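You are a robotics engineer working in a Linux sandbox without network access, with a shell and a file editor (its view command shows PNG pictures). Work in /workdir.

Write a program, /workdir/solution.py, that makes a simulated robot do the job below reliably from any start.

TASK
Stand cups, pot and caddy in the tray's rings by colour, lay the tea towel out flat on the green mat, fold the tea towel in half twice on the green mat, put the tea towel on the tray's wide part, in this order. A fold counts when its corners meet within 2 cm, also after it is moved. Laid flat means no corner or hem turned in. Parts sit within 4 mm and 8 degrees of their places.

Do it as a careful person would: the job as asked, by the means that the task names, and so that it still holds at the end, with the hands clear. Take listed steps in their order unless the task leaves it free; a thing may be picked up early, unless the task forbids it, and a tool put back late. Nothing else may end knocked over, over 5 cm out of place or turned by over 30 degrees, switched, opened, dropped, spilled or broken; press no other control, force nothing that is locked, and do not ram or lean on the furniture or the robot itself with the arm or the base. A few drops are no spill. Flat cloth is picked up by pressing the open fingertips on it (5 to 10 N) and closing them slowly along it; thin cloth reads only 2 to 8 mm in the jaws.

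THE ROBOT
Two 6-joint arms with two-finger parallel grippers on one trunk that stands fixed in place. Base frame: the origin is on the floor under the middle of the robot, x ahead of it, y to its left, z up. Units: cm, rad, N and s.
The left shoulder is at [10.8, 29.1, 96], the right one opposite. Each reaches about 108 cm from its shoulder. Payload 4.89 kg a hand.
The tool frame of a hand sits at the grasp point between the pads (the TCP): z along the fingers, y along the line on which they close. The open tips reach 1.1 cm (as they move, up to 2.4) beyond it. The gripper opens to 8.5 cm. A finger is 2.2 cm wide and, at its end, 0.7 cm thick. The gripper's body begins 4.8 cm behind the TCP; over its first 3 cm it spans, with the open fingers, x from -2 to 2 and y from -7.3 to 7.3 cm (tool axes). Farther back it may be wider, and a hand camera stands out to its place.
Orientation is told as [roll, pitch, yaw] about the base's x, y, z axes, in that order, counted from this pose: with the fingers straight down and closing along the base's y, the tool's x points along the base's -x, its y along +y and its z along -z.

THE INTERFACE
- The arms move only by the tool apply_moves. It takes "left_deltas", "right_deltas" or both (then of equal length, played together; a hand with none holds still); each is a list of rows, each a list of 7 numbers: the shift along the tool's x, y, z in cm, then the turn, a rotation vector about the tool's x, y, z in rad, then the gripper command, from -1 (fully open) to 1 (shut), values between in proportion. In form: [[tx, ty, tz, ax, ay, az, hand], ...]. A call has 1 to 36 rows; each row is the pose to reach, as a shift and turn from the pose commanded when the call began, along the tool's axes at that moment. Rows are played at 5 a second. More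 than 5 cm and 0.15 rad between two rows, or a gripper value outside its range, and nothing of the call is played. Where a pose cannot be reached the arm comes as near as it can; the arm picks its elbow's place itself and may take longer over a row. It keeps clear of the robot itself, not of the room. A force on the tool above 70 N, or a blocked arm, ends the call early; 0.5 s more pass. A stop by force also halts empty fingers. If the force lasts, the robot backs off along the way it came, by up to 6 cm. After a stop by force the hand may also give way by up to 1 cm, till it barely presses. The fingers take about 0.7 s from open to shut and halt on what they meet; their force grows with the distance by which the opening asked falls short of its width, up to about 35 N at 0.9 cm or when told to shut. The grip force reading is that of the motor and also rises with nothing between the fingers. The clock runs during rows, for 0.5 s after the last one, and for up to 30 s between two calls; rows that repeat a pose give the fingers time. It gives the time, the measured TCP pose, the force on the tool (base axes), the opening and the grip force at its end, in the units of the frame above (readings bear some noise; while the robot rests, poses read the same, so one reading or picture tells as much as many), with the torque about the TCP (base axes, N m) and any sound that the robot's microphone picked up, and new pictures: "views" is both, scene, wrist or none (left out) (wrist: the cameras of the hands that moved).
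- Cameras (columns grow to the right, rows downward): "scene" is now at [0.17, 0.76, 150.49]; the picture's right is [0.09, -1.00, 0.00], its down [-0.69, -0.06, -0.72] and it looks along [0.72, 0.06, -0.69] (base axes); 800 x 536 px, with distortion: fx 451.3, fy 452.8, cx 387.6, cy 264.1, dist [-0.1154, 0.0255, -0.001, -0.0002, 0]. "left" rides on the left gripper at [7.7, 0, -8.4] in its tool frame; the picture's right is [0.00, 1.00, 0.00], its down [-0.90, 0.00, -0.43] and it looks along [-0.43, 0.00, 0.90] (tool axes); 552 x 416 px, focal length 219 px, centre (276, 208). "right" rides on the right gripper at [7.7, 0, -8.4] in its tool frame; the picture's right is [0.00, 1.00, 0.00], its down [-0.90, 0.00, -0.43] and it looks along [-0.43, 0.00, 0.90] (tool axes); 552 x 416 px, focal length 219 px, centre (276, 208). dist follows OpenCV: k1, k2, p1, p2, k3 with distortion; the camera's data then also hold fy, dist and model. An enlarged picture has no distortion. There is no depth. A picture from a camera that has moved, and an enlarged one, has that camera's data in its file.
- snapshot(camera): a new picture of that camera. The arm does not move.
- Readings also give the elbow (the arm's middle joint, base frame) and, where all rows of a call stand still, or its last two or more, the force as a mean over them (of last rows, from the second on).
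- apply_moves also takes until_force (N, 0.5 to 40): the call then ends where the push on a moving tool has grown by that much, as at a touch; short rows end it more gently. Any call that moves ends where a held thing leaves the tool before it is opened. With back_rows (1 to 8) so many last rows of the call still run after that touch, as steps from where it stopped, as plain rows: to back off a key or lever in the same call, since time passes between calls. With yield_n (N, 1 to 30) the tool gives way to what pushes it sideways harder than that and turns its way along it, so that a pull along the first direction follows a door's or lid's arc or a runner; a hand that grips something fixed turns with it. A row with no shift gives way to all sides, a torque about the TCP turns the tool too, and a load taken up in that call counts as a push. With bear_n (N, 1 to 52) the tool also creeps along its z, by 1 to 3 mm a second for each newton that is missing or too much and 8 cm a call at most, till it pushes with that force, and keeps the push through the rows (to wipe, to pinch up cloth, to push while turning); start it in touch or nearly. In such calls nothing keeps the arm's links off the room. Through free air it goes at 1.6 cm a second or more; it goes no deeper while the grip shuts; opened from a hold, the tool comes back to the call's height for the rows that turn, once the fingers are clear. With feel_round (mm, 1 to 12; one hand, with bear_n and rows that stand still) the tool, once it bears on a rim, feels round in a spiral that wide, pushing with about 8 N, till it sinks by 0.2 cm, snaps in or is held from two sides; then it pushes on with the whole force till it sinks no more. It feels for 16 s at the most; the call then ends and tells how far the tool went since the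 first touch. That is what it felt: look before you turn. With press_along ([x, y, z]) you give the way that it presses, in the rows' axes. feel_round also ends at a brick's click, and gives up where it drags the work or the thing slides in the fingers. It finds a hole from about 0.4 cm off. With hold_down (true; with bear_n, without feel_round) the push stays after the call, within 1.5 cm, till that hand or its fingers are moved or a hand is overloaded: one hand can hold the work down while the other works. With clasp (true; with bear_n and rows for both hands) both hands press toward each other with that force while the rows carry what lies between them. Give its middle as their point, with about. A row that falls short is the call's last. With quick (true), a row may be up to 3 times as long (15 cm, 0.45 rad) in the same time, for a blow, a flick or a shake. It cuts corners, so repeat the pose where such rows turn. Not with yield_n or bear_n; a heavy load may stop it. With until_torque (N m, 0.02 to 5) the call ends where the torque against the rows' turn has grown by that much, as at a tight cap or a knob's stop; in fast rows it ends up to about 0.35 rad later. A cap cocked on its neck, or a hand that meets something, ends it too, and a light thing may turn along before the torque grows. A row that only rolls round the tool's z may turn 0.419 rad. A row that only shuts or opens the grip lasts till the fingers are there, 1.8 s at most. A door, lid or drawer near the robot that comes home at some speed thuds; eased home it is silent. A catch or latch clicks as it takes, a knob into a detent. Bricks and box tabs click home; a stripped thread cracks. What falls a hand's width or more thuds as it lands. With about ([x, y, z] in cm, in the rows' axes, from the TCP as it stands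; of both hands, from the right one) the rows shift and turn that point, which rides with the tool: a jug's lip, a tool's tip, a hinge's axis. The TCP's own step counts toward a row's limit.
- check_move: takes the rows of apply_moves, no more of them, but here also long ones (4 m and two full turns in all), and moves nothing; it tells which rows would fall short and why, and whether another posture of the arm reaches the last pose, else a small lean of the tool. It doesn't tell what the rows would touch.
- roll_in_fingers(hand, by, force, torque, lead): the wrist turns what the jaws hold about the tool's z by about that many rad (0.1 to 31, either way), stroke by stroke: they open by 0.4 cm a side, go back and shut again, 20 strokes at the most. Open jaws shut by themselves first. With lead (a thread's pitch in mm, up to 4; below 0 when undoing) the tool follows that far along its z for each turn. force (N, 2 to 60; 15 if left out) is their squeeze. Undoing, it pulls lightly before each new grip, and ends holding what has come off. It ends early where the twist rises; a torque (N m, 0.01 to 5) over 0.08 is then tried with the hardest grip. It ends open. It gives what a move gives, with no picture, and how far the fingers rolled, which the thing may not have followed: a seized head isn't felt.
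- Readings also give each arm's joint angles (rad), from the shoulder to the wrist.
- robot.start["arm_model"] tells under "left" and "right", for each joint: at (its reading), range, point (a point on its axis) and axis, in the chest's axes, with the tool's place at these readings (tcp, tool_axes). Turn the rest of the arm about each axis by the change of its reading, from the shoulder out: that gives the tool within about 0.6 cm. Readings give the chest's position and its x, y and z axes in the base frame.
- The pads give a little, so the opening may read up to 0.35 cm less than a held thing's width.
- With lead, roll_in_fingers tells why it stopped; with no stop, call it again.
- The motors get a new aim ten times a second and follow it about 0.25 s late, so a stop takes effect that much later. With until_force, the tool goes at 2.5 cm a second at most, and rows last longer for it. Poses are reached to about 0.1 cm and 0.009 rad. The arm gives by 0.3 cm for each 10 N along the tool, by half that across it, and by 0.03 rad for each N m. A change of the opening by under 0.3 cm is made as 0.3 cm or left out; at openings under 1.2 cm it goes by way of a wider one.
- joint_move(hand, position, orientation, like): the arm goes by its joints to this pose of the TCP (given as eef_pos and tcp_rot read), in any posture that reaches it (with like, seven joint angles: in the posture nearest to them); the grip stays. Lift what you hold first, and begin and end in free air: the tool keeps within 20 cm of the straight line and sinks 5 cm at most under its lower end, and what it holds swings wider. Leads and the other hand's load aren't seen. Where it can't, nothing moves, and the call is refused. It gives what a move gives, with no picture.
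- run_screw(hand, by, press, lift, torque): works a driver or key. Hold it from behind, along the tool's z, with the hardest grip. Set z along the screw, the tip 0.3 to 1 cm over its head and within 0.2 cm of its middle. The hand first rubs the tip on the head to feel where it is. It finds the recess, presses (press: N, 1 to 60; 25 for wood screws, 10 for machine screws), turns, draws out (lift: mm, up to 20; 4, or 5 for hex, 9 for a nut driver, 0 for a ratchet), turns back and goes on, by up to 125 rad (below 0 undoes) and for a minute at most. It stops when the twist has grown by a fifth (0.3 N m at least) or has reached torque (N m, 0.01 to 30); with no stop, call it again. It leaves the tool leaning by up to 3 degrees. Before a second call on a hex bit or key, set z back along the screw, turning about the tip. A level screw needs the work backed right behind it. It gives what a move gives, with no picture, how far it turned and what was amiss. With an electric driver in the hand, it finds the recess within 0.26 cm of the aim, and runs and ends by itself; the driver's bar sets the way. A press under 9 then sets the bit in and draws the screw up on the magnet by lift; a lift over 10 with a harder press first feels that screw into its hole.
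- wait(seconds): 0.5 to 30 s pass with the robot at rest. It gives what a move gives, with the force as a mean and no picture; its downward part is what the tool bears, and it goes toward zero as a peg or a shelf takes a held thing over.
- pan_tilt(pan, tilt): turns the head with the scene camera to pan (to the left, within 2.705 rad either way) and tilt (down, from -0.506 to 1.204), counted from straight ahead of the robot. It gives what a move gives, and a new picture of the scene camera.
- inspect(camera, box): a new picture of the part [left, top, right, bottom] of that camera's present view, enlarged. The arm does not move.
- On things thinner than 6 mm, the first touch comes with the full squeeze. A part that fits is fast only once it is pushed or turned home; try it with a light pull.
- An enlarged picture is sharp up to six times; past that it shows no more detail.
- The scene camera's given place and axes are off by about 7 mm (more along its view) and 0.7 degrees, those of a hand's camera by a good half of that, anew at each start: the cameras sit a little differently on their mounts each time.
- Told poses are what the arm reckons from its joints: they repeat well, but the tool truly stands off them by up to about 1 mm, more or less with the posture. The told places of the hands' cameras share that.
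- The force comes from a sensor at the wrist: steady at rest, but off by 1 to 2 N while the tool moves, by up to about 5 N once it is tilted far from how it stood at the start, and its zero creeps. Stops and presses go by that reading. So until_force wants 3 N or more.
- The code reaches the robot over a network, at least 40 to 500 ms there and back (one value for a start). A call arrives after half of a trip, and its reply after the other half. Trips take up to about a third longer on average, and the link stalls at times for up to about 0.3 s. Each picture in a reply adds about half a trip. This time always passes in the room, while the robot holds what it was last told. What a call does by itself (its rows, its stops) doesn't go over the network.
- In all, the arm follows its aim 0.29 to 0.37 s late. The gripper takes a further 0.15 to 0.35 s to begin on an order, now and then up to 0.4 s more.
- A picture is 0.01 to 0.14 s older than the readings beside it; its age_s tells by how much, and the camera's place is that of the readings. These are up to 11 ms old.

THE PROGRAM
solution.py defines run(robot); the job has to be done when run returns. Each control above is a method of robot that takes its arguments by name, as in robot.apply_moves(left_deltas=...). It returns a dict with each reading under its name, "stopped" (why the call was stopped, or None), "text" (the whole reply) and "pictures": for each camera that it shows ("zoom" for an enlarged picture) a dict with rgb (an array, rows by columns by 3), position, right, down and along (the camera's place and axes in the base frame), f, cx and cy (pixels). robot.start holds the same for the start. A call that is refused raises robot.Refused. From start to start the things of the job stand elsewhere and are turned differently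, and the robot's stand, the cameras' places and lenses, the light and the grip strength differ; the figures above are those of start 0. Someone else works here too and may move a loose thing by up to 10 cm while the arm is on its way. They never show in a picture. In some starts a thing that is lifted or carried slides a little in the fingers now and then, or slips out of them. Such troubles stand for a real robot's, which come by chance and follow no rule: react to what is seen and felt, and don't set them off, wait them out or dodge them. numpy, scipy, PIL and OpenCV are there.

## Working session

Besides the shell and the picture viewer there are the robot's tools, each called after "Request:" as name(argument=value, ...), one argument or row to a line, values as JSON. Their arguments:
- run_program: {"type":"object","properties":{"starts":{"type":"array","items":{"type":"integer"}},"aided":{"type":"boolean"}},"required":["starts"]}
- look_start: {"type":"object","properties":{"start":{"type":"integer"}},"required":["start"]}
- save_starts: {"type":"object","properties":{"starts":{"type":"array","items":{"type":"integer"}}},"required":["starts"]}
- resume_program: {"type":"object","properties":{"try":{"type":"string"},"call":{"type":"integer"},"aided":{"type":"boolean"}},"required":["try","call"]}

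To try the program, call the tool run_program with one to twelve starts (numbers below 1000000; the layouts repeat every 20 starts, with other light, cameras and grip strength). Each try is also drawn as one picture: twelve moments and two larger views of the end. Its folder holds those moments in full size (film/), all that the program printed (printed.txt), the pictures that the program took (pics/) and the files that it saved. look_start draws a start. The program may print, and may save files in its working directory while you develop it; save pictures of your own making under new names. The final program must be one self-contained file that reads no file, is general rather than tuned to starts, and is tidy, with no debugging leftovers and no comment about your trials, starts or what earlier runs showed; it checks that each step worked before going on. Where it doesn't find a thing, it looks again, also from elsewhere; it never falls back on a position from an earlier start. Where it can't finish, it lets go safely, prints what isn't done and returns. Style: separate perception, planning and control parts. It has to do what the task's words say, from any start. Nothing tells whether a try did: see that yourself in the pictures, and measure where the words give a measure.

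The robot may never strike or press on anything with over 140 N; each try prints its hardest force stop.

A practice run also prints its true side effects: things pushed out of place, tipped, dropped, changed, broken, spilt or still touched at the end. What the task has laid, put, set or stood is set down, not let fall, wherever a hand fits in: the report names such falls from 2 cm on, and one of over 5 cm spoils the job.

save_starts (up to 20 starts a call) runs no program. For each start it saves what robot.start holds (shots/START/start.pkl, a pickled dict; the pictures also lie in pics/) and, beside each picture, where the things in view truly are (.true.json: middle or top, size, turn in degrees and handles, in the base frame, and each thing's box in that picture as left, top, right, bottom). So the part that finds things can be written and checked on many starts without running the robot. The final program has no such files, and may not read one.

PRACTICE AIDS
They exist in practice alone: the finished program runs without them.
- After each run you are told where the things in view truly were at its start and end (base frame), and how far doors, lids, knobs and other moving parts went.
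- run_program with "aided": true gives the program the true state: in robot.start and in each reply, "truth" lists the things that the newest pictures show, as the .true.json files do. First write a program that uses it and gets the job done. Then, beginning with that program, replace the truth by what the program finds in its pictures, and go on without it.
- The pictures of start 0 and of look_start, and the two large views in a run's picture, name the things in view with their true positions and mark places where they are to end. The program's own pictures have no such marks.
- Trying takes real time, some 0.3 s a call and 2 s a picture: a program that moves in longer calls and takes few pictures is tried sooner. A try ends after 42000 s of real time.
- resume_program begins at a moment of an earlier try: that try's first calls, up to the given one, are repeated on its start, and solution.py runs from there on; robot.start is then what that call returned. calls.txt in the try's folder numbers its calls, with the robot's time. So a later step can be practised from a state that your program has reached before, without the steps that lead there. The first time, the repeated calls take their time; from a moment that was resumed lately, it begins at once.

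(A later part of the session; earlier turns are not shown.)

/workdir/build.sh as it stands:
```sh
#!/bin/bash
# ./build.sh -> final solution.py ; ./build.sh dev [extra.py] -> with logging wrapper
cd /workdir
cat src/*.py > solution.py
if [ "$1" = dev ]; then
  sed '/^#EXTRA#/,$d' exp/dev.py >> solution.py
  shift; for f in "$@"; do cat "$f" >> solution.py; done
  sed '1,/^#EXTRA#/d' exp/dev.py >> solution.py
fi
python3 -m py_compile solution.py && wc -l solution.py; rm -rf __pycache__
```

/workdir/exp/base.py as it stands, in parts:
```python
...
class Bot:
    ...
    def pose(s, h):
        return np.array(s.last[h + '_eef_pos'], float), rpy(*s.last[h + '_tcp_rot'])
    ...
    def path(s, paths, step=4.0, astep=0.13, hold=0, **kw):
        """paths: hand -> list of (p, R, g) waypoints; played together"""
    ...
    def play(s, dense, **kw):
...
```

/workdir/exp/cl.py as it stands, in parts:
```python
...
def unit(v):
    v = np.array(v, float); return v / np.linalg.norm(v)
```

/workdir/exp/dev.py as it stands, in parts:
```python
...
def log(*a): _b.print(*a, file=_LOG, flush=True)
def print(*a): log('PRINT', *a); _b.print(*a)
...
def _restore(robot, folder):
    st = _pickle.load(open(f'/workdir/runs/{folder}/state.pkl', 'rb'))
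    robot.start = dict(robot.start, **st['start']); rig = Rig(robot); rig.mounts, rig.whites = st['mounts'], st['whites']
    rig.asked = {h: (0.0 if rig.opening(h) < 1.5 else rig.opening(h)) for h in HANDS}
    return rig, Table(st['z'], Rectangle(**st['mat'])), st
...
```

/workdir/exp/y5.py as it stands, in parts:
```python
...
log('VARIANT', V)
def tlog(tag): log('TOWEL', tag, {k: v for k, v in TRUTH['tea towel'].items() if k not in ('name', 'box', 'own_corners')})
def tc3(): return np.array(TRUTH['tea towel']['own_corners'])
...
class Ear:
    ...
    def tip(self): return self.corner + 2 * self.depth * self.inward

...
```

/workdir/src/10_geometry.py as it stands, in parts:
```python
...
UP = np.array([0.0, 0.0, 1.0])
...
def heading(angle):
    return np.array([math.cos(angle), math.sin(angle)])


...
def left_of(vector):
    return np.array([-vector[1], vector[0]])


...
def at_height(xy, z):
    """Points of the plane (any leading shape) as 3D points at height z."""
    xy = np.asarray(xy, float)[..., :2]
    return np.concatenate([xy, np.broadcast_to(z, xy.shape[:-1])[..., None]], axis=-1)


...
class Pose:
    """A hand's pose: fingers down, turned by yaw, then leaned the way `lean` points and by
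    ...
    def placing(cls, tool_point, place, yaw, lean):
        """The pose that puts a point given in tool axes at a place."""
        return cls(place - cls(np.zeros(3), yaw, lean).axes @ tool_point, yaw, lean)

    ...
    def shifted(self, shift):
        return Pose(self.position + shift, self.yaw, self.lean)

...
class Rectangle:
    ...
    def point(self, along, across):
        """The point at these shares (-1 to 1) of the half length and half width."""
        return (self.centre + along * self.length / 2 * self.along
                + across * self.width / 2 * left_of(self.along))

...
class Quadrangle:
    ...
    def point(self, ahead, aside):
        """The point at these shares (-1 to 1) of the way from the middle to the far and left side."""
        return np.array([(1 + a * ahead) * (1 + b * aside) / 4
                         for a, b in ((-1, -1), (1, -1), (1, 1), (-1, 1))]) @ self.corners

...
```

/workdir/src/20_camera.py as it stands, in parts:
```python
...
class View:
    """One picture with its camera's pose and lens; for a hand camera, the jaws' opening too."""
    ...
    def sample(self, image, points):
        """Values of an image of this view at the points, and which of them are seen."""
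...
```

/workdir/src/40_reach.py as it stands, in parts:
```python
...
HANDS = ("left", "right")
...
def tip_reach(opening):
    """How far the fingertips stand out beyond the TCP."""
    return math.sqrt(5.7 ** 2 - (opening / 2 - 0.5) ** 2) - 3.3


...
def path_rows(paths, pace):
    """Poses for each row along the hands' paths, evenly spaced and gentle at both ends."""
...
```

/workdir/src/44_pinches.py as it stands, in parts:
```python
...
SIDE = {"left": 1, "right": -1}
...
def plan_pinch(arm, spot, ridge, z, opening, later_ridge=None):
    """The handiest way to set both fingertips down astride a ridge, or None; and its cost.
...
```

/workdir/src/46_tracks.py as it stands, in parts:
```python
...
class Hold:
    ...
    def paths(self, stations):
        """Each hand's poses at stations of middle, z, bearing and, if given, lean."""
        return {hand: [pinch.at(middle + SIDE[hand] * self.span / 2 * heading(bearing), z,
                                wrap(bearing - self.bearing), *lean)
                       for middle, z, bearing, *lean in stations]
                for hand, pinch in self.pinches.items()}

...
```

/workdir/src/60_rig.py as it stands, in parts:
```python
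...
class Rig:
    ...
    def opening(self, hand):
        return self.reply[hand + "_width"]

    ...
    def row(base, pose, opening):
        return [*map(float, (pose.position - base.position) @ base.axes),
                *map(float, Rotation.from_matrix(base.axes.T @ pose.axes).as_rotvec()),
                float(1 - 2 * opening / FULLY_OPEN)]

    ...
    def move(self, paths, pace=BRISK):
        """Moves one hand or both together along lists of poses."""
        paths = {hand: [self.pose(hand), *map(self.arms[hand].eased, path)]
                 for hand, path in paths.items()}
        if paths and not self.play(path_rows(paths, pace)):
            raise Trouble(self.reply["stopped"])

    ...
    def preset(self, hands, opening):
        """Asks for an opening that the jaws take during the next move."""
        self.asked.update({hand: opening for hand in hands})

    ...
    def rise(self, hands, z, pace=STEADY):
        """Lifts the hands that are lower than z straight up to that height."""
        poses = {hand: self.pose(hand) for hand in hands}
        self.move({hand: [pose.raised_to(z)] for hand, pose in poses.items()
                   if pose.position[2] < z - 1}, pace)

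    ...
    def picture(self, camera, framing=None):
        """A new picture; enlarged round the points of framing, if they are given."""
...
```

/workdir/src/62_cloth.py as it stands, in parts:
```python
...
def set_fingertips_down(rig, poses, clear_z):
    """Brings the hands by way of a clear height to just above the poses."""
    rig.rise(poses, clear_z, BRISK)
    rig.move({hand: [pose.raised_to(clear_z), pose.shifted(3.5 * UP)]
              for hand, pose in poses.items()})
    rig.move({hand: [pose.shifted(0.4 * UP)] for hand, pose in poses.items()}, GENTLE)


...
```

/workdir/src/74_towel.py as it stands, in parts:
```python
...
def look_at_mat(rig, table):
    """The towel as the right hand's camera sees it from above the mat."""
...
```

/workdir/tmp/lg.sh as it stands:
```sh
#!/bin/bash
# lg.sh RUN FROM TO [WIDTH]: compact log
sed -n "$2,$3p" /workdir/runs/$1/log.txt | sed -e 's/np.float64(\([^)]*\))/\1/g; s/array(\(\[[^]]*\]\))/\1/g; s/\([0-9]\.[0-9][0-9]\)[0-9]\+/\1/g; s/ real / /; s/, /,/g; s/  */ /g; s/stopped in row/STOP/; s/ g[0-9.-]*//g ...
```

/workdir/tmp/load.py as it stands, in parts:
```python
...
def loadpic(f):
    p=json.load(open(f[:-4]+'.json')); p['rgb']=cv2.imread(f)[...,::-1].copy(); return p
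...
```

View /workdir/runs/026_start32/film.png

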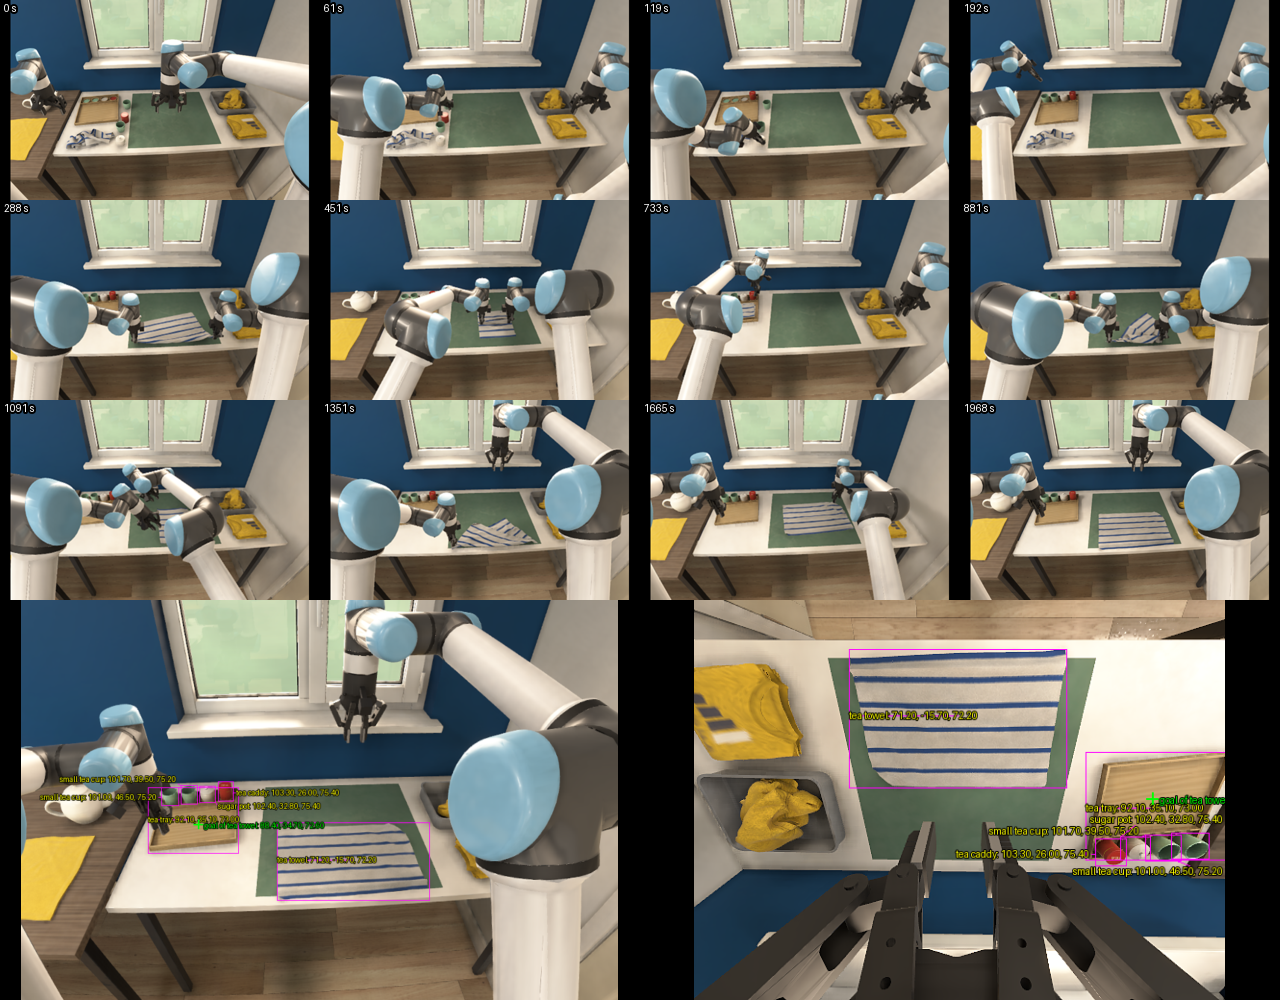

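```bash
cd /workdir; ls runs/026_start32/pics | wc -l; ls runs/026_start32/pics | head -20; grep -nE "^CLOSE|^SNAP|^TRAY|^PACKET" -B1 runs/026_start32/log.txt | cut -c1-170 | head -70
```

```text
274
000_left.json
000_left.png
000_right.json
000_right.png
000_scene.json
000_scene.png
002_right.json
002_right.png
005_scene.json
005_scene.png
013_right.json
013_right.png
014_left.json
014_left.png
016_right.json
016_right.png
017_left.json
017_left.png
020_right.json
020_right.png
238-165 pic scene towel [[63.7, -28.3, 72.2], [86.3, -28.0, 72.2], [88.0, -27.5, 72.6], [63.8, -27.9, 72.1]] 0.42 75.2
239:SNAP pinch2 [[63.7, -28.3, 72.2], [86.3, -28.0, 72.2], [88.0, -27.5, 72.6], [63.8, -27.9, 72.1]] SPREAD [22.6 24.2  0.4  1.8 24.3 22.5] [0.43, 0.72] [[75.2, -8.3, 72.
--
253-174 pic scene towel [[64.5, -28.5, 72.2], [85.8, -27.9, 72.2], [87.7, -27.4, 72.6], [64.7, -28.2, 72.1]] 0.4 75.2
254:SNAP pinch2 [[64.5, -28.5, 72.2], [85.8, -27.9, 72.2], [87.7, -27.4, 72.6], [64.7, -28.2, 72.1]] SPREAD [21.3 23.   0.4  2.  23.2 21.1] [0.52, 0.41] [[76.1, -8.4, 72.
--
367-247 pic scene towel [[63.9, -28.4, 72.2], [87.0, -27.9, 72.1], [87.8, -27.7, 72.1], [63.8, -28.1, 72.1]] 0.42 75.1
368:SNAP pinch2 [[63.9, -28.4, 72.2], [87.0, -27.9, 72.1], [87.8, -27.7, 72.1], [63.8, -28.1, 72.1]] SPREAD [23.1 24.   0.3  0.8 23.9 23.2] [0.49, 0.49] [[75.2, -8.4, 72.
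--
377-   > look_at_mat top18 area 351 [ 68.38 -17.44] d[16.66 15.03] b[21.83 21.96] skew 0.4 dir 90 mf 0.6 SPREAD [1.3 2.1 0.9 1.7 3.  0.5]
378:PACKET [[73.8, -28.5, 72.2], [75.1, -28.2, 72.1], [76.7, -27.7, 72.2], [74.6, -28.1, 72.2]] SPREAD [1.3 2.1 0.9 1.7 3.  0.5]
--
380-255 pic right towel [[73.8, -28.5, 72.2], [75.1, -28.2, 72.1], [76.7, -27.7, 72.2], [74.6, -28.1, 72.2]] 0.27 74.4
381:CLOSE top [[73.8, -28.5, 72.2], [75.1, -28.2, 72.1], [76.7, -27.7, 72.2], [74.6, -28.1, 72.2]]
--
391-262 pic scene towel [[74.4, -28.0, 72.2], [75.6, -27.7, 72.1], [77.1, -27.1, 72.2], [75.1, -27.6, 72.1]] 0.21 75.9
392:SNAP towpinch [[74.4, -28.0, 72.2], [75.6, -27.7, 72.1], [77.1, -27.1, 72.2], [75.1, -27.6, 72.1]] SPREAD [1.2 2.1 0.8 1.6 2.8 0.5] [0.84, 2.75] [[68.5, -13.2, 72.3]]
--
394-264 pic scene towel [[86.5, -5.2, 72.2], [87.7, -5.6, 72.1], [89.4, -6.0, 72.2], [87.4, -5.3, 72.2]] 0.21 79.5
395:SNAP tow [[86.5, -5.2, 72.2], [87.7, -5.6, 72.1], [89.4, -6.0, 72.2], [87.4, -5.3, 72.2]] SPREAD [1.3 2.1 0.9 1.7 3.  0.4] [0.75, 2.75] [[89.7, 10.5, 76.0]]
--
397-266 pic scene towel [[95.6, 11.0, 72.2], [96.9, 11.4, 72.1], [98.4, 11.9, 72.1], [96.4, 11.4, 72.1]] 0.2 81.2
398:SNAP tow [[95.6, 11.0, 72.2], [96.9, 11.4, 72.1], [98.4, 11.9, 72.1], [96.4, 11.4, 72.1]] SPREAD [1.4 2.1 0.9 1.6 2.9 0.5] [0.64, 2.75] [[89.9, 25.6, 77.8]]
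--
400-268 pic scene towel [[95.7, 23.1, 72.8], [96.9, 23.9, 72.7], [98.4, 24.5, 72.7], [96.5, 23.9, 72.7]] 0.22 77.4
401:SNAP tow [[95.7, 23.1, 72.8], [96.9, 23.9, 72.7], [98.4, 24.5, 72.7], [96.5, 23.9, 72.7]] SPREAD [1.4 2.  1.1 1.6 3.  0.4] [0.64, 2.75] [[87.8, 38.4, 73.8]]
--
406-   > look_at_wide_part top19 area 349 [88.62 33.86] d[16.2 15.8] b[20.53 22.95] skew 2.0 dir 101 mf 2.5 SPREAD [1.4 2.  1.1 1.6 3.  0.4]
407:TRAY [[95.6, 23.5, 72.8], [96.8, 24.3, 72.7], [98.3, 24.9, 72.7], [96.4, 24.3, 72.7]] SPREAD [1.4 2.  1.1 1.6 3.  0.4] [88.2  34.72] [-0.11  0.99]
--
409-273 pic left towel [[95.6, 23.5, 72.8], [96.8, 24.3, 72.7], [98.3, 24.9, 72.7], [96.4, 24.3, 72.7]] 0.25 76.0
410:CLOSE top [[95.6, 23.5, 72.8], [96.8, 24.3, 72.7], [98.3, 24.9, 72.7], [96.4, 24.3, 72.7]]
--
413-276 pic left towel [[95.6, 23.5, 72.8], [96.8, 24.3, 72.7], [98.3, 24.9, 72.7], [96.4, 24.3, 72.7]] 0.25 76.0
414:CLOSE side
--
606-406 pic scene towel [[84.6, -27.3, 72.9], [63.5, -28.0, 72.3], [63.3, -28.3, 72.5], [86.8, -27.9, 72.7]] 0.41 75.1
607:SNAP pinch2 [[84.6, -27.3, 72.9], [63.5, -28.0, 72.3], [63.3, -28.3, 72.5], [86.8, -27.9, 72.7]] SPREAD [21.1 23.5  2.3  0.4 21.3 23.3] [0.43, 0.61] [[75.1, -8.5, 72.
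```

```bash
cd /workdir; cat tmp/mont.py | head -20; python3 tmp/mont.py 3 520 runs/026_start32/pics/255_zoom.png runs/026_start32/pics/273_zoom.png runs/026_start32/pics/276_zoom.png runs/026_start32/pics/246_right.png runs/026_start32/pics/247_zoom.png runs/026_start32/pics/261_left.png
```

```text
import sys
from PIL import Image, ImageDraw
def mont(files, out, cols=3, w=None):
    ims=[Image.open(f).convert('RGB') for f in files]
    if w: ims=[im.resize((w,int(im.height*w/im.width)),Image.LANCZOS) for im in ims]
    cw=max(i.width for i in ims); ch=max(i.height for i in ims)
    rows=(len(ims)+cols-1)//cols
    W=Image.new('RGB',(cw*cols,ch*rows)); d=ImageDraw.Draw(W)
    for k,(im,f) in enumerate(zip(ims,files)):
        W.paste(im,((k%cols)*cw,(k//cols)*ch)); d.text(((k%cols)*cw+3,(k//cols)*ch+2),f.replace('runs/','').replace('pics/','').replace('.png',''),fill=(255,255,0),stroke_width=1,stroke_fill=(0,0,0))
    W.save(out)
if __name__=='__main__':
    mont(sys.argv[3:],'/workdir/tmp/m.png',int(sys.argv[1]),int(sys.argv[2]) or None)Traceback (most recent call last):
  File "/workdir/tmp/mont.py", line 13, in <module>
    mont(sys.argv[3:],'/workdir/tmp/m.png',int(sys.argv[1]),int(sys.argv[2]) or None)
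    ~~~~^^^^^^^^^^^^^^^^^^^^^^^^^^^^^^^^^^^^^^^^^^^^^^^^^^^^^^^^^^^^^^^^^^^^^^^^^^^^^
  File "/workdir/tmp/mont.py", line 4, in mont
    ims=[Image.open(f).convert('RGB') for f in files]
         ~~~~~~~~~~^^^
    fp = builtins.open(filename, "rb")
FileNotFoundError: [Errno 2] No such file or directory: 'runs/026_start32/pics/255_zoom.png'
```

View /workdir/tmp/m.png

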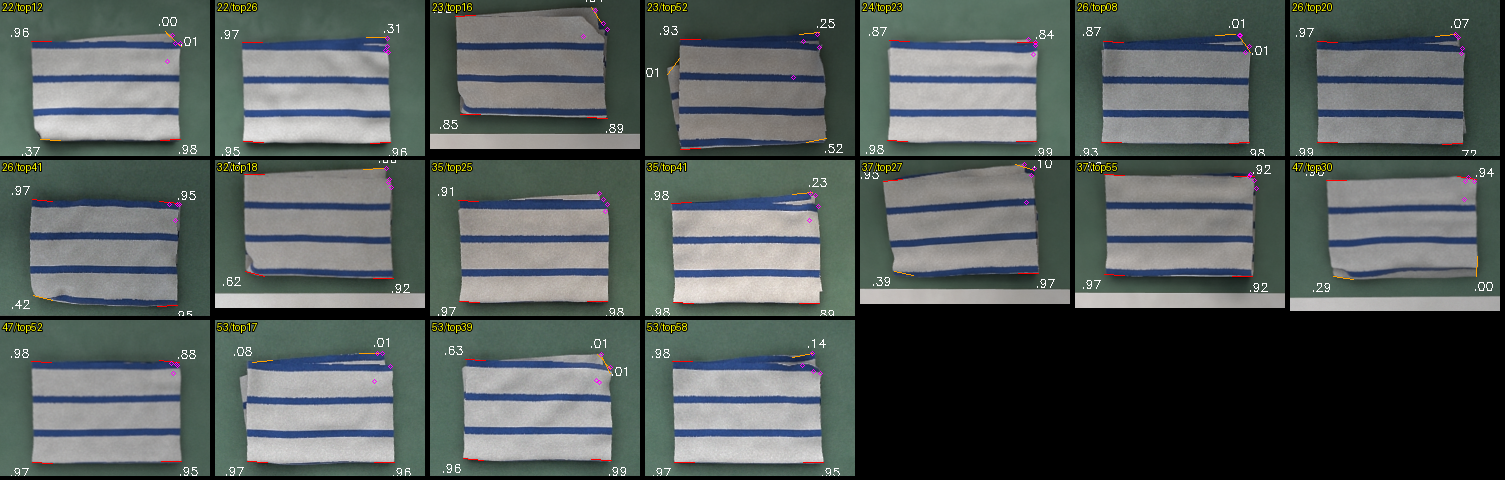

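```bash
cd /workdir; ls runs/026_start32/pics/*.png | xargs -n1 basename | awk -F_ '$1>235 && $1<300' | tr '\n' ' '; sed -n 240,290p runs/026_start32/calls.txt | cut -c1-110
```

```text
243_zoom.png 256_zoom.png 263_zoom.png 269_zoom.png 275_zoom.png 286_zoom.png 291_right.png 292_zoom.png 299_zoom.png 240 650.1 s apply_moves
241 653.2 s apply_moves
242 653.5 s inspect
243 657.9 s apply_moves
244 660.0 s apply_moves
245 672.9 s apply_moves
246 673.2 s snapshot
247 673.6 s inspect
248 676.9 s apply_moves
249 680.6 s apply_moves
250 682.3 s apply_moves
251 684.2 s apply_moves
252 685.9 s apply_moves
253 690.4 s apply_moves
254 690.7 s inspect
255 691.2 s inspect
256 694.5 s apply_moves
257 694.7 s inspect
258 698.7 s apply_moves
259 700.6 s apply_moves
260 706.0 s apply_moves
261 706.2 s snapshot
262 706.7 s inspect
263 712.0 s apply_moves
264 712.2 s inspect
265 715.1 s apply_moves
266 715.4 s inspect
267 717.6 s apply_moves
268 717.9 s inspect
269 723.6 s apply_moves
270 725.7 s apply_moves
271 727.6 s apply_moves
272 727.9 s inspect
273 728.4 s inspect
274 733.0 s apply_moves
275 734.5 s apply_moves
276 734.8 s inspect
277 737.1 s apply_moves
278 741.6 s apply_moves
279 743.9 s apply_moves
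280 744.2 s inspect
281 747.5 s apply_moves
282 747.8 s snapshot
283 751.5 s apply_moves
284 751.7 s snapshot
285 754.0 s apply_moves
286 754.3 s snapshot
287 758.8 s apply_moves
288 760.9 s apply_moves
289 769.2 s apply_moves
290 770.3 s apply_moves
```

```bash
cd /workdir; python3 - <<'P'
import glob,json,os
for f in sorted(glob.glob('runs/026_start32/pics/*.json')):
    n=int(os.path.basename(f)[:3])
    if 300<n<420:
        j=json.load(open(f)); print(os.path.basename(f), [round(x) for x in j['position']], round(j['f']), j.get('time'))
P
cat tmp/load.py | head -30
```

```text
303_zoom.json [1, 0, 151] 1767 None
307_left.json [61, -13, 83] 219 None
308_zoom.json [1, 0, 151] 2056 None
310_zoom.json [1, 0, 151] 2613 None
312_zoom.json [1, 0, 151] 2413 None
314_zoom.json [1, 0, 151] 2525 None
318_zoom.json [80, 35, 104] 466 None
319_zoom.json [80, 35, 104] 1284 None
323_zoom.json [96, 11, 93] 928 None
327_zoom.json [65, -15, 123] 393 None
329_scene.json [1, 0, 151] 452 None
331_left.json [77, 31, 118] 219 None
333_left.json [84, 37, 102] 219 None
345_zoom.json [66, -15, 123] 394 None
353_zoom.json [65, -15, 123] 391 None
366_zoom.json [66, -15, 123] 392 None
379_zoom.json [66, -15, 123] 393 None
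393_zoom.json [65, -15, 123] 393 None
399_zoom.json [65, -15, 123] 392 None
405_zoom.json [66, -15, 123] 392 None
411_zoom.json [65, -15, 123] 392 None
import glob,pickle,json,time,sys,os
for f in sorted(glob.glob('/workdir/src/*.py')): exec(compile(open(f).read(),f,'exec'))
def thing(truth, name): return [t for t in truth if t['name'] == name]
def data(s): return pickle.load(open(f'/workdir/runs/006_start{s}/data.pkl','rb'))
def loadpic(f):
    p=json.load(open(f[:-4]+'.json')); p['rgb']=cv2.imread(f)[...,::-1].copy(); return p
def save(img,f='m'): cv2.imwrite(f'/workdir/tmp/{f}.png',np.clip(img,0,255).astype(np.uint8)[...,::-1])
def tile(ims,cols):
    h=max(i.shape[0] for i in ims); w=max(i.shape[1] for i in ims); rows=-(-len(ims)//cols)
    W=np.zeros((h*rows,w*cols,3),np.float32)
    for k,i in enumerate(ims): W[k//cols*h:k//cols*h+i.shape[0],k%cols*w:k%cols*w+i.shape[1]]=i
    return W
SS=(0,3,5,7,9,12,14,16)
np.set_printoptions(precision=2,suppress=True,linewidth=160)
```

```bash
cd /workdir; P=runs/026_start32/pics; python3 tmp/mont.py 3 520 $P/291_right.png $P/292_zoom.png $P/307_left.png $P/312_zoom.png $P/319_zoom.png $P/323_zoom.png
```

```text
(no output)
```

View /workdir/tmp/m.png

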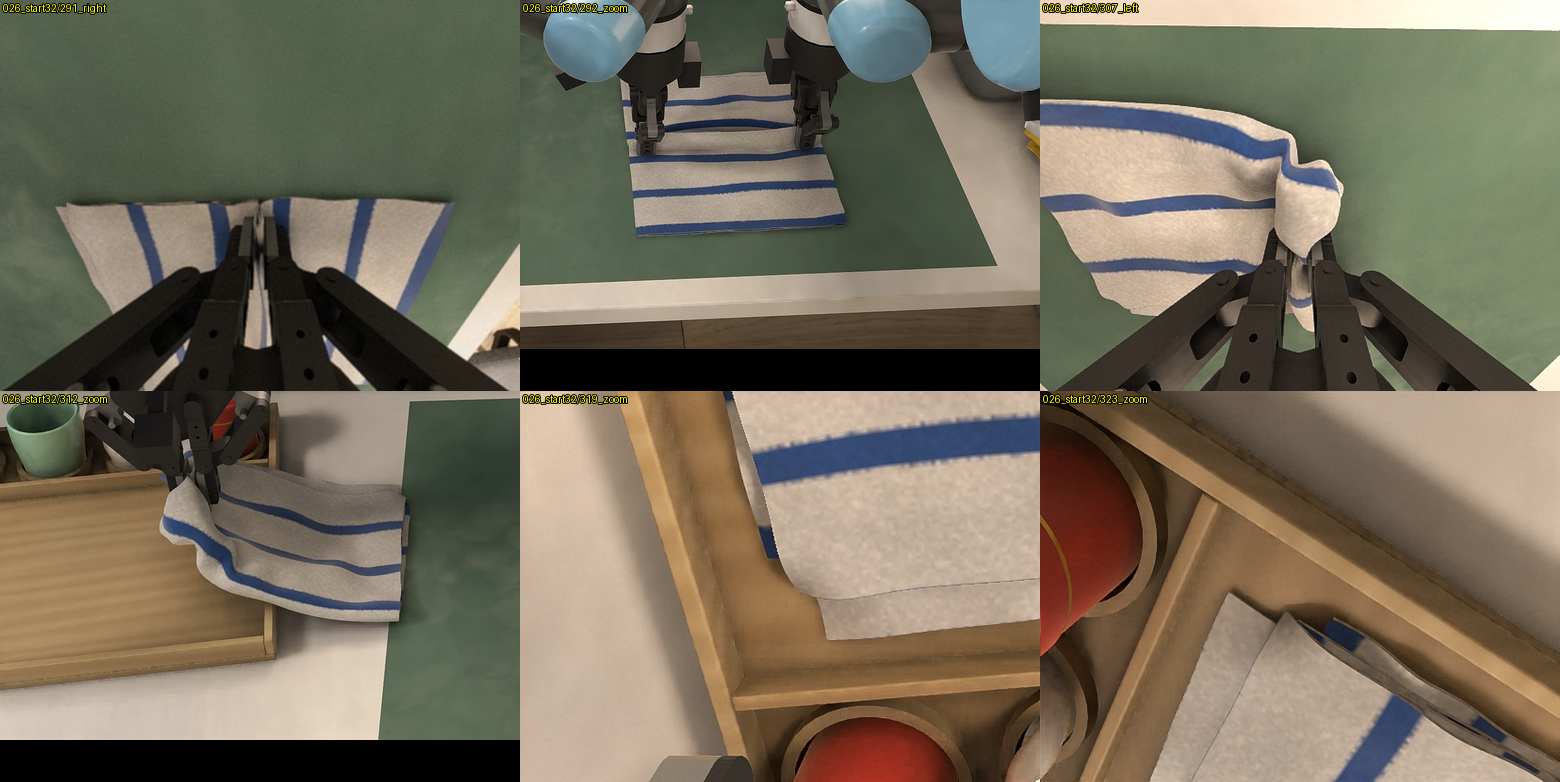

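```bash
cd /workdir
grep -n "STAGE fold_second" -B3 runs/026_start37/log.txt | head -8 | cut -c1-200; grep -m1 -n "^137 \|^136 " runs/026_start37/log.txt | cut -c1-100; grep -m1 "^144 \|^143 " runs/026_start56/log.txt | cut -c1-100; python3 - <<'P'
import glob,json
for s in range(20):
    fs=glob.glob(f'/workdir/shots/{s}/pics/*scene*.true.json')
    if not fs: continue
    t=json.load(open(fs[0]))
    t=t if isinstance(t,list) else t.get('things',t)
    if s==0: print([x['name'] for x in t])
    for x in t:
        if 'mat' in x['name'] or 'goal' in x['name'] or 'tray' in x['name']: print(s,x['name'],x.get('centre'),x.get('yaw'),end=' | ')
    print()
P
cat > tmp/t_edge.py <<'P'
exec(open('/workdir/tmp/load.py').read())
st=pickle.load(open('/workdir/runs/026_start32/state.pkl','rb')); mat=Rectangle(**st['mat']); print(mat, st['z'])
v=View(loadpic('/workdir/runs/026_start32/pics/292_zoom.png'),st['mounts']['scene'],st['whites']['scene'])
nx=mat.centre[0]-26
xs=np.arange(nx+1,nx-9,-0.2); c,seen=v.sample(v.rgb,np.array([[[x,y,72.0] for y in np.arange(-25,-15,.5)] for x in xs]))
for x,k in zip(xs,c.mean(1)): print(round(x-nx,1),k, 'depth if on face', round((nx-2.9-x)*(v.position[2]-72)/(x-v.position[0]),2))
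P
python3 tmp/t_edge.py
```

```text
195-   > look_at_mat top6 area 661 [ 75.3  -17.01] d[29.64 29.98] b[21.8  21.94] skew 0.2 dir 90 mf 0.3 SPREAD [28.9 29.8  0.5  0.6 29.5 29.2]
196-HALF [[60.7, -28.0, 72.2], [89.6, -28.1, 72.3], [90.2, -27.9, 72.3], [60.4, -27.6, 72.1]]
197-TOWEL half {'centre': [75.2, -17.6, 72.2], 'corners': [[90.2, -27.9, 72.3], [90.0, -6.5, 73.0], [60.3, -6.4, 72.8], [60.7, -28.0, 72.2]], 'top_z': 73.3, 'lies_open': 0.52}
198:STAGE fold_second after call 137
--
460-   > look_at_mat top25 area 661 [ 75.3  -17.18] d[29.83 29.87] b[21.83 21.91] skew 0.2 dir 90 mf 0.5 SPREAD [29.4 28.7  0.7  0.1 29.3 28.8]
461-HALF [[60.4, -28.1, 72.3], [89.8, -27.7, 72.2], [89.7, -27.7, 73.4], [61.0, -27.8, 73.9]]
462-TOWEL half {'centre': [75.2, -17.7, 72.2], 'corners': [[89.8, -27.7, 72.2], [90.0, -6.3, 72.1], [60.4, -6.6, 73.0], [60.4, -28.1, 72.3]], 'top_z': 74.0, 'lies_open': 0.51}
193:136 real  802 t 344.1 n11 l [63.06, 23.71, 96.01] [-0.   0.  -0.6] F[-0.9, 0.0, -0.8] w2.85 g0.0
143 real  851 t 350.6 n4 l [57.7, -3.87, 85.0] [-0.6  -0.   -0.01] F[1.4, 2.5, -0.2] w2.75 g0.1 r [8
['tea tray', 'small tea cup', 'small tea cup', 'sugar pot', 'tea caddy', 'tea towel', 'green mat', "tray's wide part"]
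0 tea tray [95.0, 37.6, 73.0] -90.0 | 0 green mat None -90.0 | 0 tray's wide part None -90.0 | 
1 tea tray [89.1, 35.4, 73.0] -1.0 | 1 green mat None -90.0 | 1 tray's wide part None -1.0 | 
2 tea tray [94.6, 36.7, 73.0] -1.0 | 2 green mat None -90.0 | 2 tray's wide part None -1.0 | 
3 tea tray [90.5, 37.1, 73.0] 92.0 | 3 green mat None -90.0 | 3 tray's wide part None 92.0 | 
4 tea tray [97.4, 35.9, 73.0] 99.0 | 4 green mat None -90.0 | 4 tray's wide part None 99.0 | 
5 tea tray [93.1, 31.4, 73.0] 7.0 | 5 green mat None -90.0 | 5 tray's wide part None 7.0 | 
6 tea tray [92.4, 31.1, 73.0] 1.0 | 6 green mat None -90.0 | 6 tray's wide part None 1.0 | 
7 tea tray [95.1, 30.9, 73.0] 3.0 | 7 green mat None -90.0 | 7 tray's wide part None 3.0 | 
8 tea tray [95.0, 36.5, 73.0] -2.0 | 8 green mat None -90.0 | 8 tray's wide part None -2.0 | 
9 tea tray [94.0, 41.1, 73.0] 3.0 | 9 green mat None -90.0 | 9 tray's wide part None 3.0 | 
10 tea tray [90.9, 41.1, 73.0] -1.0 | 10 green mat None -90.0 | 10 tray's wide part None -1.0 | 
11 tea tray [92.0, 37.3, 73.0] 4.0 | 11 green mat None -90.0 | 11 tray's wide part None 4.0 | 
12 tea tray [92.1, 35.1, 73.0] -174.0 | 12 green mat None -90.0 | 12 tray's wide part None -174.0 | 
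13 tea tray [92.2, 35.3, 73.0] -3.0 | 13 green mat None -90.0 | 13 tray's wide part None -3.0 | 
14 tea tray [97.4, 33.9, 73.0] -172.0 | 14 green mat None -90.0 | 14 tray's wide part None -172.0 | 
15 tea tray [91.6, 26.4, 73.0] 3.0 | 15 green mat None -90.0 | 15 tray's wide part None 3.0 | 
16 tea tray [92.2, 36.1, 73.0] 80.0 | 16 green mat None -90.0 | 16 tray's wide part None 80.0 | 
17 tea tray [95.8, 24.4, 73.0] -92.0 | 17 green mat None -90.0 | 17 tray's wide part None -92.0 | 
18 tea tray [95.4, 30.6, 73.0] 1.0 | 18 green mat None -90.0 | 18 tray's wide part None 1.0 | 
19 tea tray [87.9, 36.3, 73.0] 4.0 | 19 green mat None -90.0 | 19 tray's wide part None 4.0 | 
Rectangle(centre=array([ 83.88, -15.2 ]), along=array([-0.,  1.]), length=np.float64(54.0), width=np.float64(52.0)) 72.05202878601685
1.0 [70.18 88.8  77.11] depth if on face -5.28
0.8 [70.07 88.69 77.14] depth if on face -5.03
0.6 [70.16 88.89 77.29] depth if on face -4.77
0.4 [70.11 88.96 77.22] depth if on face -4.52
0.2 [69.73 87.05 75.44] depth if on face -4.26
-0.0 [174.87 179.93 179.16] depth if on face -4.0
-0.2 [174.31 172.43 171.21] depth if on face -3.73
-0.4 [174.13 172.5  171.2 ] depth if on face -3.47
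-0.6 [174.04 172.46 171.08] depth if on face -3.2
-0.8 [174.11 172.28 171.26] depth if on face -2.94
-1.0 [173.77 172.   170.86] depth if on face -2.67
-1.2 [173.82 172.29 170.97] depth if on face -2.39
-1.4 [173.9  172.56 171.23] depth if on face -2.12
-1.6 [173.54 171.94 170.78] depth if on face -1.84
-1.8 [173.37 171.84 170.72] depth if on face -1.57
-2.0 [173.27 171.7  170.73] depth if on face -1.29
-2.2 [173.71 172.15 171.09] depth if on face -1.0
-2.4 [174.03 172.44 171.56] depth if on face -0.72
-2.6 [174.97 173.35 172.35] depth if on face -0.43
-2.8 [172.7  171.53 170.45] depth if on face -0.14
-3.0 [170.33 168.24 166.06] depth if on face 0.15
-3.2 [158.89 154.44 148.96] depth if on face 0.44
-3.4 [159.09 154.51 149.  ] depth if on face 0.73
-3.6 [158.91 154.45 149.06] depth if on face 1.03
-3.8 [158.87 154.1  148.69] depth if on face 1.33
-4.0 [158.85 153.82 148.49] depth if on face 1.63
-4.2 [158.78 153.99 148.64] depth if on face 1.93
-4.4 [158.74 153.91 148.56] depth if on face 2.24
-4.6 [77.11 67.72 55.16] depth if on face 2.55
-4.8 [79.86 71.3  59.63] depth if on face 2.86
-5.0 [79.97 71.3  59.52] depth if on face 3.17
-5.2 [79.55 70.77 59.17] depth if on face 3.49
-5.4 [79.59 70.49 58.63] depth if on face 3.8
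-5.6 [79.12 70.06 57.85] depth if on face 4.12
-5.8 [80.4  71.12 58.84] depth if on face 4.45
-6.0 [79.96 70.01 57.76] depth if on face 4.77
-6.2 [79.46 69.29 57.  ] depth if on face 5.1
-6.4 [78.91 68.48 56.13] depth if on face 5.43
-6.6 [77.17 66.03 53.59] depth if on face 5.76
-6.8 [74.66 63.49 51.04] depth if on face 6.1
-7.0 [74.01 62.93 50.64] depth if on face 6.44
-7.2 [72.19 61.18 48.71] depth if on face 6.78
-7.4 [74.61 63.5  51.08] depth if on face 7.12
-7.6 [74.19 62.96 50.21] depth if on face 7.47
-7.8 [74.21 63.24 50.54] depth if on face 7.82
-8.0 [51.34 43.53 34.7 ] depth if on face 8.17
-8.2 [22.28 19.15 15.34] depth if on face 8.52
-8.4 [0. 0. 0.] depth if on face 8.88
-8.6 [0. 0. 0.] depth if on face 9.24
-8.8 [0. 0. 0.] depth if on face 9.61
```

```bash
cd /workdir; cat > exp/zl.py <<'P'
# helpers for face-grip experiments
def tc3(): return np.array(TRUTH['tea towel']['own_corners'])
def snap(rig, tag, lo=None, hi=None, cam='scene'):
    c = tc3() if 'tea towel' in TRUTH else np.array([[60, -28, 72.0]])
    pts = np.array([lo, hi, (lo[0], hi[1], lo[2]), (hi[0], lo[1], hi[2])], float) if lo is not None else None
    rig.picture(cam, pts); log('SNAP', tag, tc3().tolist(), [rig.opening(h) for h in HANDS], [np.round(rig.tip(h), 1).tolist() for h in HANDS])
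def level(hand, tip, opening, psi, theta=math.pi / 2):
    a = -SIDE[hand] * psi
    return Pose.placing(tip_reach(opening) * UP, np.array(tip, float), a - SIDE[hand] * math.pi / 2, theta * heading(a))
def chk(rig, paths):
    d = {h + '_deltas': [rig.row(rig.pose(h), p, 8.0) for p in ps] for h, ps in paths.items()}
    try: return rig.robot.r.check_move(**d)['text'][:400].replace('\n', ' / ')
    except rig.robot.Refused as e: return 'REFUSED ' + str(e)[:200]
def slide_half(rig, table, half, shift, inset, opening=8.0, press=5.0, pace=1.0):
    poses = {}
    for hand in HANDS:
        near, far = half.point(-1, SIDE[hand]), half.point(1, SIDE[hand]); way = unit(far - near)
        spot = near + (inset + opening / 2) * way - SIDE[hand] * 1.8 * left_of(way)
        poses[hand] = plan_pinch(rig.arms[hand], spot, -SIDE[hand] * left_of(way), table.z + 0.2, opening)[0].pose
    rig.preset(HANDS, opening); set_fingertips_down(rig, poses, table.clear_z)
    rows = path_rows({h: [p.shifted(0.4 * UP), p.shifted(at_height(shift, 0.4))] for h, p in poses.items()}, pace)
    rig.play({h: [rig.pose(h)] * 4 + ps for h, ps in rows.items()}, bear_n=press)
    rig.rise(HANDS, table.clear_z)
P
cat > exp/z1.py <<'P'
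def run(robot):
    rig, table, st = _restore(robot, '026_start37'); xe = table.near_x - 3.0
    towel = look_at_mat(rig, table); half = towel.quadrangle
    slide_half(rig, table, half, np.array([-3.0, 4.0]), 6.5)
    towel = look_at_mat(rig, table); half = towel.quadrangle; log('SLID', tc3().tolist())
    yl, yr = half.point(-1, 1)[1] - 1.8, half.point(-1, -1)[1] + 1.8
    slide_half(rig, table, half, np.array([xe - 5.0 - half.point(-1, 0)[0], 0.0]), 6.5)
    for x0, y0 in ((50, -1), (60, -1), (50, 8), (55, -8)):
        for psi in (0.0, 0.25, 0.5):
            ys = {'left': y0, 'right': y0 - 18}
            log('CHK', x0, y0, psi, chk(rig, {h: [level(h, (x0 - 3, ys[h], 84), 8, psi, 0.3), level(h, (x0 - 6, ys[h], 76), 8, psi), level(h, (x0 - 3, ys[h], 70), 8, psi), level(h, (x0 + 2, ys[h], 70), 8, psi),
                level(h, (x0 - 5, ys[h], 74), 8, psi), level(h, (x0 + 5, ys[h], 86), 8, psi, 0.5), level(h, (x0 + 19, ys[h], 74), 8, 0, -0.3)] for h in HANDS}))
    ys = {'left': yl, 'right': yr}
    rig.preset(HANDS, 8.4)
    rig.move({h: [level(h, (xe - 4, ys[h], 84), 8.4, 0.25, 0.4), level(h, (xe - 6, ys[h], 77), 8.4, 0.25), level(h, (xe - 5, ys[h], 70), 8.4, 0.25)] for h in HANDS})
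    snap(rig, 'level'); snap(rig, 'l', cam='left'); snap(rig, 'r', cam='right')
    log(rig.reply['text'])
P
./build.sh dev exp/zl.py exp/z1.py
```

```text
2370 solution.py
```

Request:
resume_program(
  try="026_start37",
  call=137,
  aided=true,
)

```text
start 37: the program crashed; ended at 375 s after 12 calls; force stops 0; side effects: none; picture: runs/027_start37/film.png
truly, at the start (base frame, cm): tea tray middle [95.8, 24.4, 73.0], turned -92.0 degrees; small tea cup middle [70.5, 5.3, 74.6], turned -90.0 degrees; small tea cup middle [90.5, 3.4, 74.6], turned -65.0 degrees; sugar pot middle [62.7, 5.6, 74.8], turned -92.0 degrees; tea caddy middle [81.2, 3.5, 74.8], turned 44.0 degrees; tea towel middle [63.9, 26.6, 74.1], its own corners [[61.7, 40.2, 72.1], [57.3, 31.6, 72.1], [70.2, 13.3, 72.2], [72.6, 16.9, 72.1]], 24% lying open; green mat top [84.0, -25.2, 72.0], turned -90.0 degrees; tray's wide part top [95.7, 20.7, 72.6], turned -92.0 degrees
truly, at the end (base frame, cm): tea tray middle [95.8, 24.4, 73.0], turned -92.0 degrees; small tea cup middle [92.7, 34.6, 75.2], turned -90.0 degrees; small tea cup middle [85.9, 34.8, 75.2], turned -65.0 degrees; sugar pot middle [99.5, 34.5, 75.4], turned -93.0 degrees; tea caddy middle [106.4, 34.2, 75.4], turned 35.0 degrees; tea towel middle [64.3, -13.7, 71.5], its own corners [[54.7, -24.0, 66.7], [77.9, -24.3, 72.3], [78.6, -24.1, 72.3], [54.8, -23.7, 66.4]], 41% lying open; green mat top [84.0, -25.2, 72.0], turned -90.0 degrees; tray's wide part top [95.7, 20.7, 72.6], turned -92.0 degrees
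truly, parts that move: window handle turns from 0 (shut) to 90 (open) degrees: 0 at the start, 0 to 0 on the way, 0 at the end
DEV-EXC <run_path>.Trouble: stopped in row 4 (right hand): the held thing left the tool; the commanded pose is now the measured one
```

```bash
cd /workdir; tmp/lg.sh 027_start37 1 100 330; ls runs/027_start37/pics | tail -8
```

```text
WALL 19:54:28
 1 592 t 345.9 n1 l [62.97,23.57,96.03] [-0. 0. -0.6] F[-1.0,0.5,-0.8] w2.85 r [73.23,-25.38,114.15] [ 0. -0.01 0.01] F[-0.3,0.5,-0.9] w2.85 
 2 pic right towel [[60.7,-28.0,72.2],[89.6,-28.1,72.3],[90.2,-27.9,72.3],[60.4,-27.6,72.1]] 0.52 73.3
 > look_at_mat top1 area 661 [ 75.32 -16.98] d[29.71 29.95] b[21.8 21.96] skew 0.2 dir 90 mf 0.3 SPREAD [28.9 29.8 0.5 0.6 29.5 29.2]
 3 596 t 350.7 n16 l [70.65,-7.89,77.06] [ 0. 0. -1.58] F[0.0,0.5,-0.6] w8.0 r [70.88,-26.13,76.94] [0.01 0. 1.57] F[-0.2,0.5,-0.2] w8.03 
 4 598 t 352.9 n6 l [70.83,-7.84,73.84] [ 0. -0. -1.57] F[-1.1,-0.4,-0.2] w8.0 r [71.0,-26.1,73.86] [-0. 0. 1.58] F[-0.2,0.6,-0.4] w8.03 
 5 613 t 356.2 n12 l [67.89,-3.89,73.52] [ 0.01 -0.01 -1.58] F[-0.7,-1.6,5.0] w8.07 r [68.12,-22.19,73.54] [-0.01 0.01 1.57] F[1.3,-1.4,5.9] w7.92 
 6 619 t 358.4 n6 l [67.84,-3.79,84.74] [ 0. -0. -1.58] F[-0.4,0.8,-0.9] w8.0 r [68.13,-22.24,84.78] [-0. 0. 1.57] F[-0.2,0.6,-1.1] w8.07 
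 7 621 t 362.2 n14 l [62.86,23.56,96.09] [ 0. 0. -0.6] F[-1.3,-0.6,0.1] w8.0 r [73.31,-25.45,113.99] [ 0. 0.01 -0. ] F[-0.3,0.2,-1.4] w8.07 
 8 pic right towel [[57.8,-23.9,72.2],[86.3,-24.4,72.3],[87.0,-24.2,72.3],[57.7,-23.7,72.1]] 0.5 73.3
 > look_at_mat top2 area 628 [ 72.79 -13.19] d[28.26 28.88] b[21.72 21.74] skew 0.4 dir 90 mf 0.3 SPREAD [28.5 29.3 0.2 0.7 29.2 28.6]
SLID [[57.8,-23.9,72.2],[86.3,-24.4,72.3],[87.0,-24.2,72.3],[57.7,-23.7,72.1]]
 9 625 t 367.0 n16 l [68.93,-4.17,77.08] [-0. -0. -1.57] F[-0.3,0.5,-0.4] w8.0 r [69.32,-22.2,76.99] [-0. 0. 1.56] F[-0.1,0.3,-0.5] w8.07 
 10 628 t 369.2 n6 l [68.83,-4.08,73.85] [-0. -0. -1.58] F[-0.5,-0.1,-0.2] w8.0 r [69.15,-22.17,73.9] [-0. 0. 1.56] F[-0.1,0.3,-0.4] w8.07 
 11 645 t 373.3 n15 l [60.35,-4.09,73.48] [ 0.01 -0. -1.58] F[1.1,0.1,5.6] w8.11 r [60.81,-22.31,73.52] [-0. 0. 1.56] F[2.3,0.8,5.7] w8.07 
 12 651 t 374.8 n6 l [60.31,-4.09,79.83] [ 0. -0. -1.58] F[-1.2,0.3,-1.0] w8.0 r [60.7,-22.26,79.79] [0. 0. 1.56] F[0.0,0.3,-1.0] w7.96 STOP 4 (right hand): the held thing left the tool; the comma
Traceback (most recent call last):
 File "solution.py",line 2367,in run
 try: _run(_Spy(robot))
 ~~~~^^^^^^^^^^^^^
 File "solution.py",line 2354,in run
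 slide_half(rig,table,half,np.array([xe - 5.0 - half.point(-1,0)[0],0.0]),6.5)
 ~~~~~~~~~~^^^^^^^^^^^^^^^^^^^^^^^^^^^^^^^^^^^^^^^^^^^^^^^^^^^^^^^^^^^^^^^^^^^^^^^^^
 File "solution.py",line 2347,in slide_half
 rig.rise(HANDS,table.clear_z)
 ~~~~~~~~^^^^^^^^^^^^^^^^^^^^^^
 File "solution.py",line 1546,in rise
 self.move({hand: [pose.raised_to(z)] for hand,pose in poses.items()
 ~~~~~~~~~^^^^^^^^^^^^^^^^^^^^^^^^^^^^^^^^^^^^^^^^^^^^^^^^^^^^^^^^^^^
 File "solution.py",line 1500,in move
 raise Trouble(self.reply["stopped"])
<run_path>.Trouble: STOP 4 (right hand): the held thing left the tool; the commanded pose is now the measured one

172_zoom.json
172_zoom.png
174_zoom.json
174_zoom.png
181_zoom.json
181_zoom.png
```

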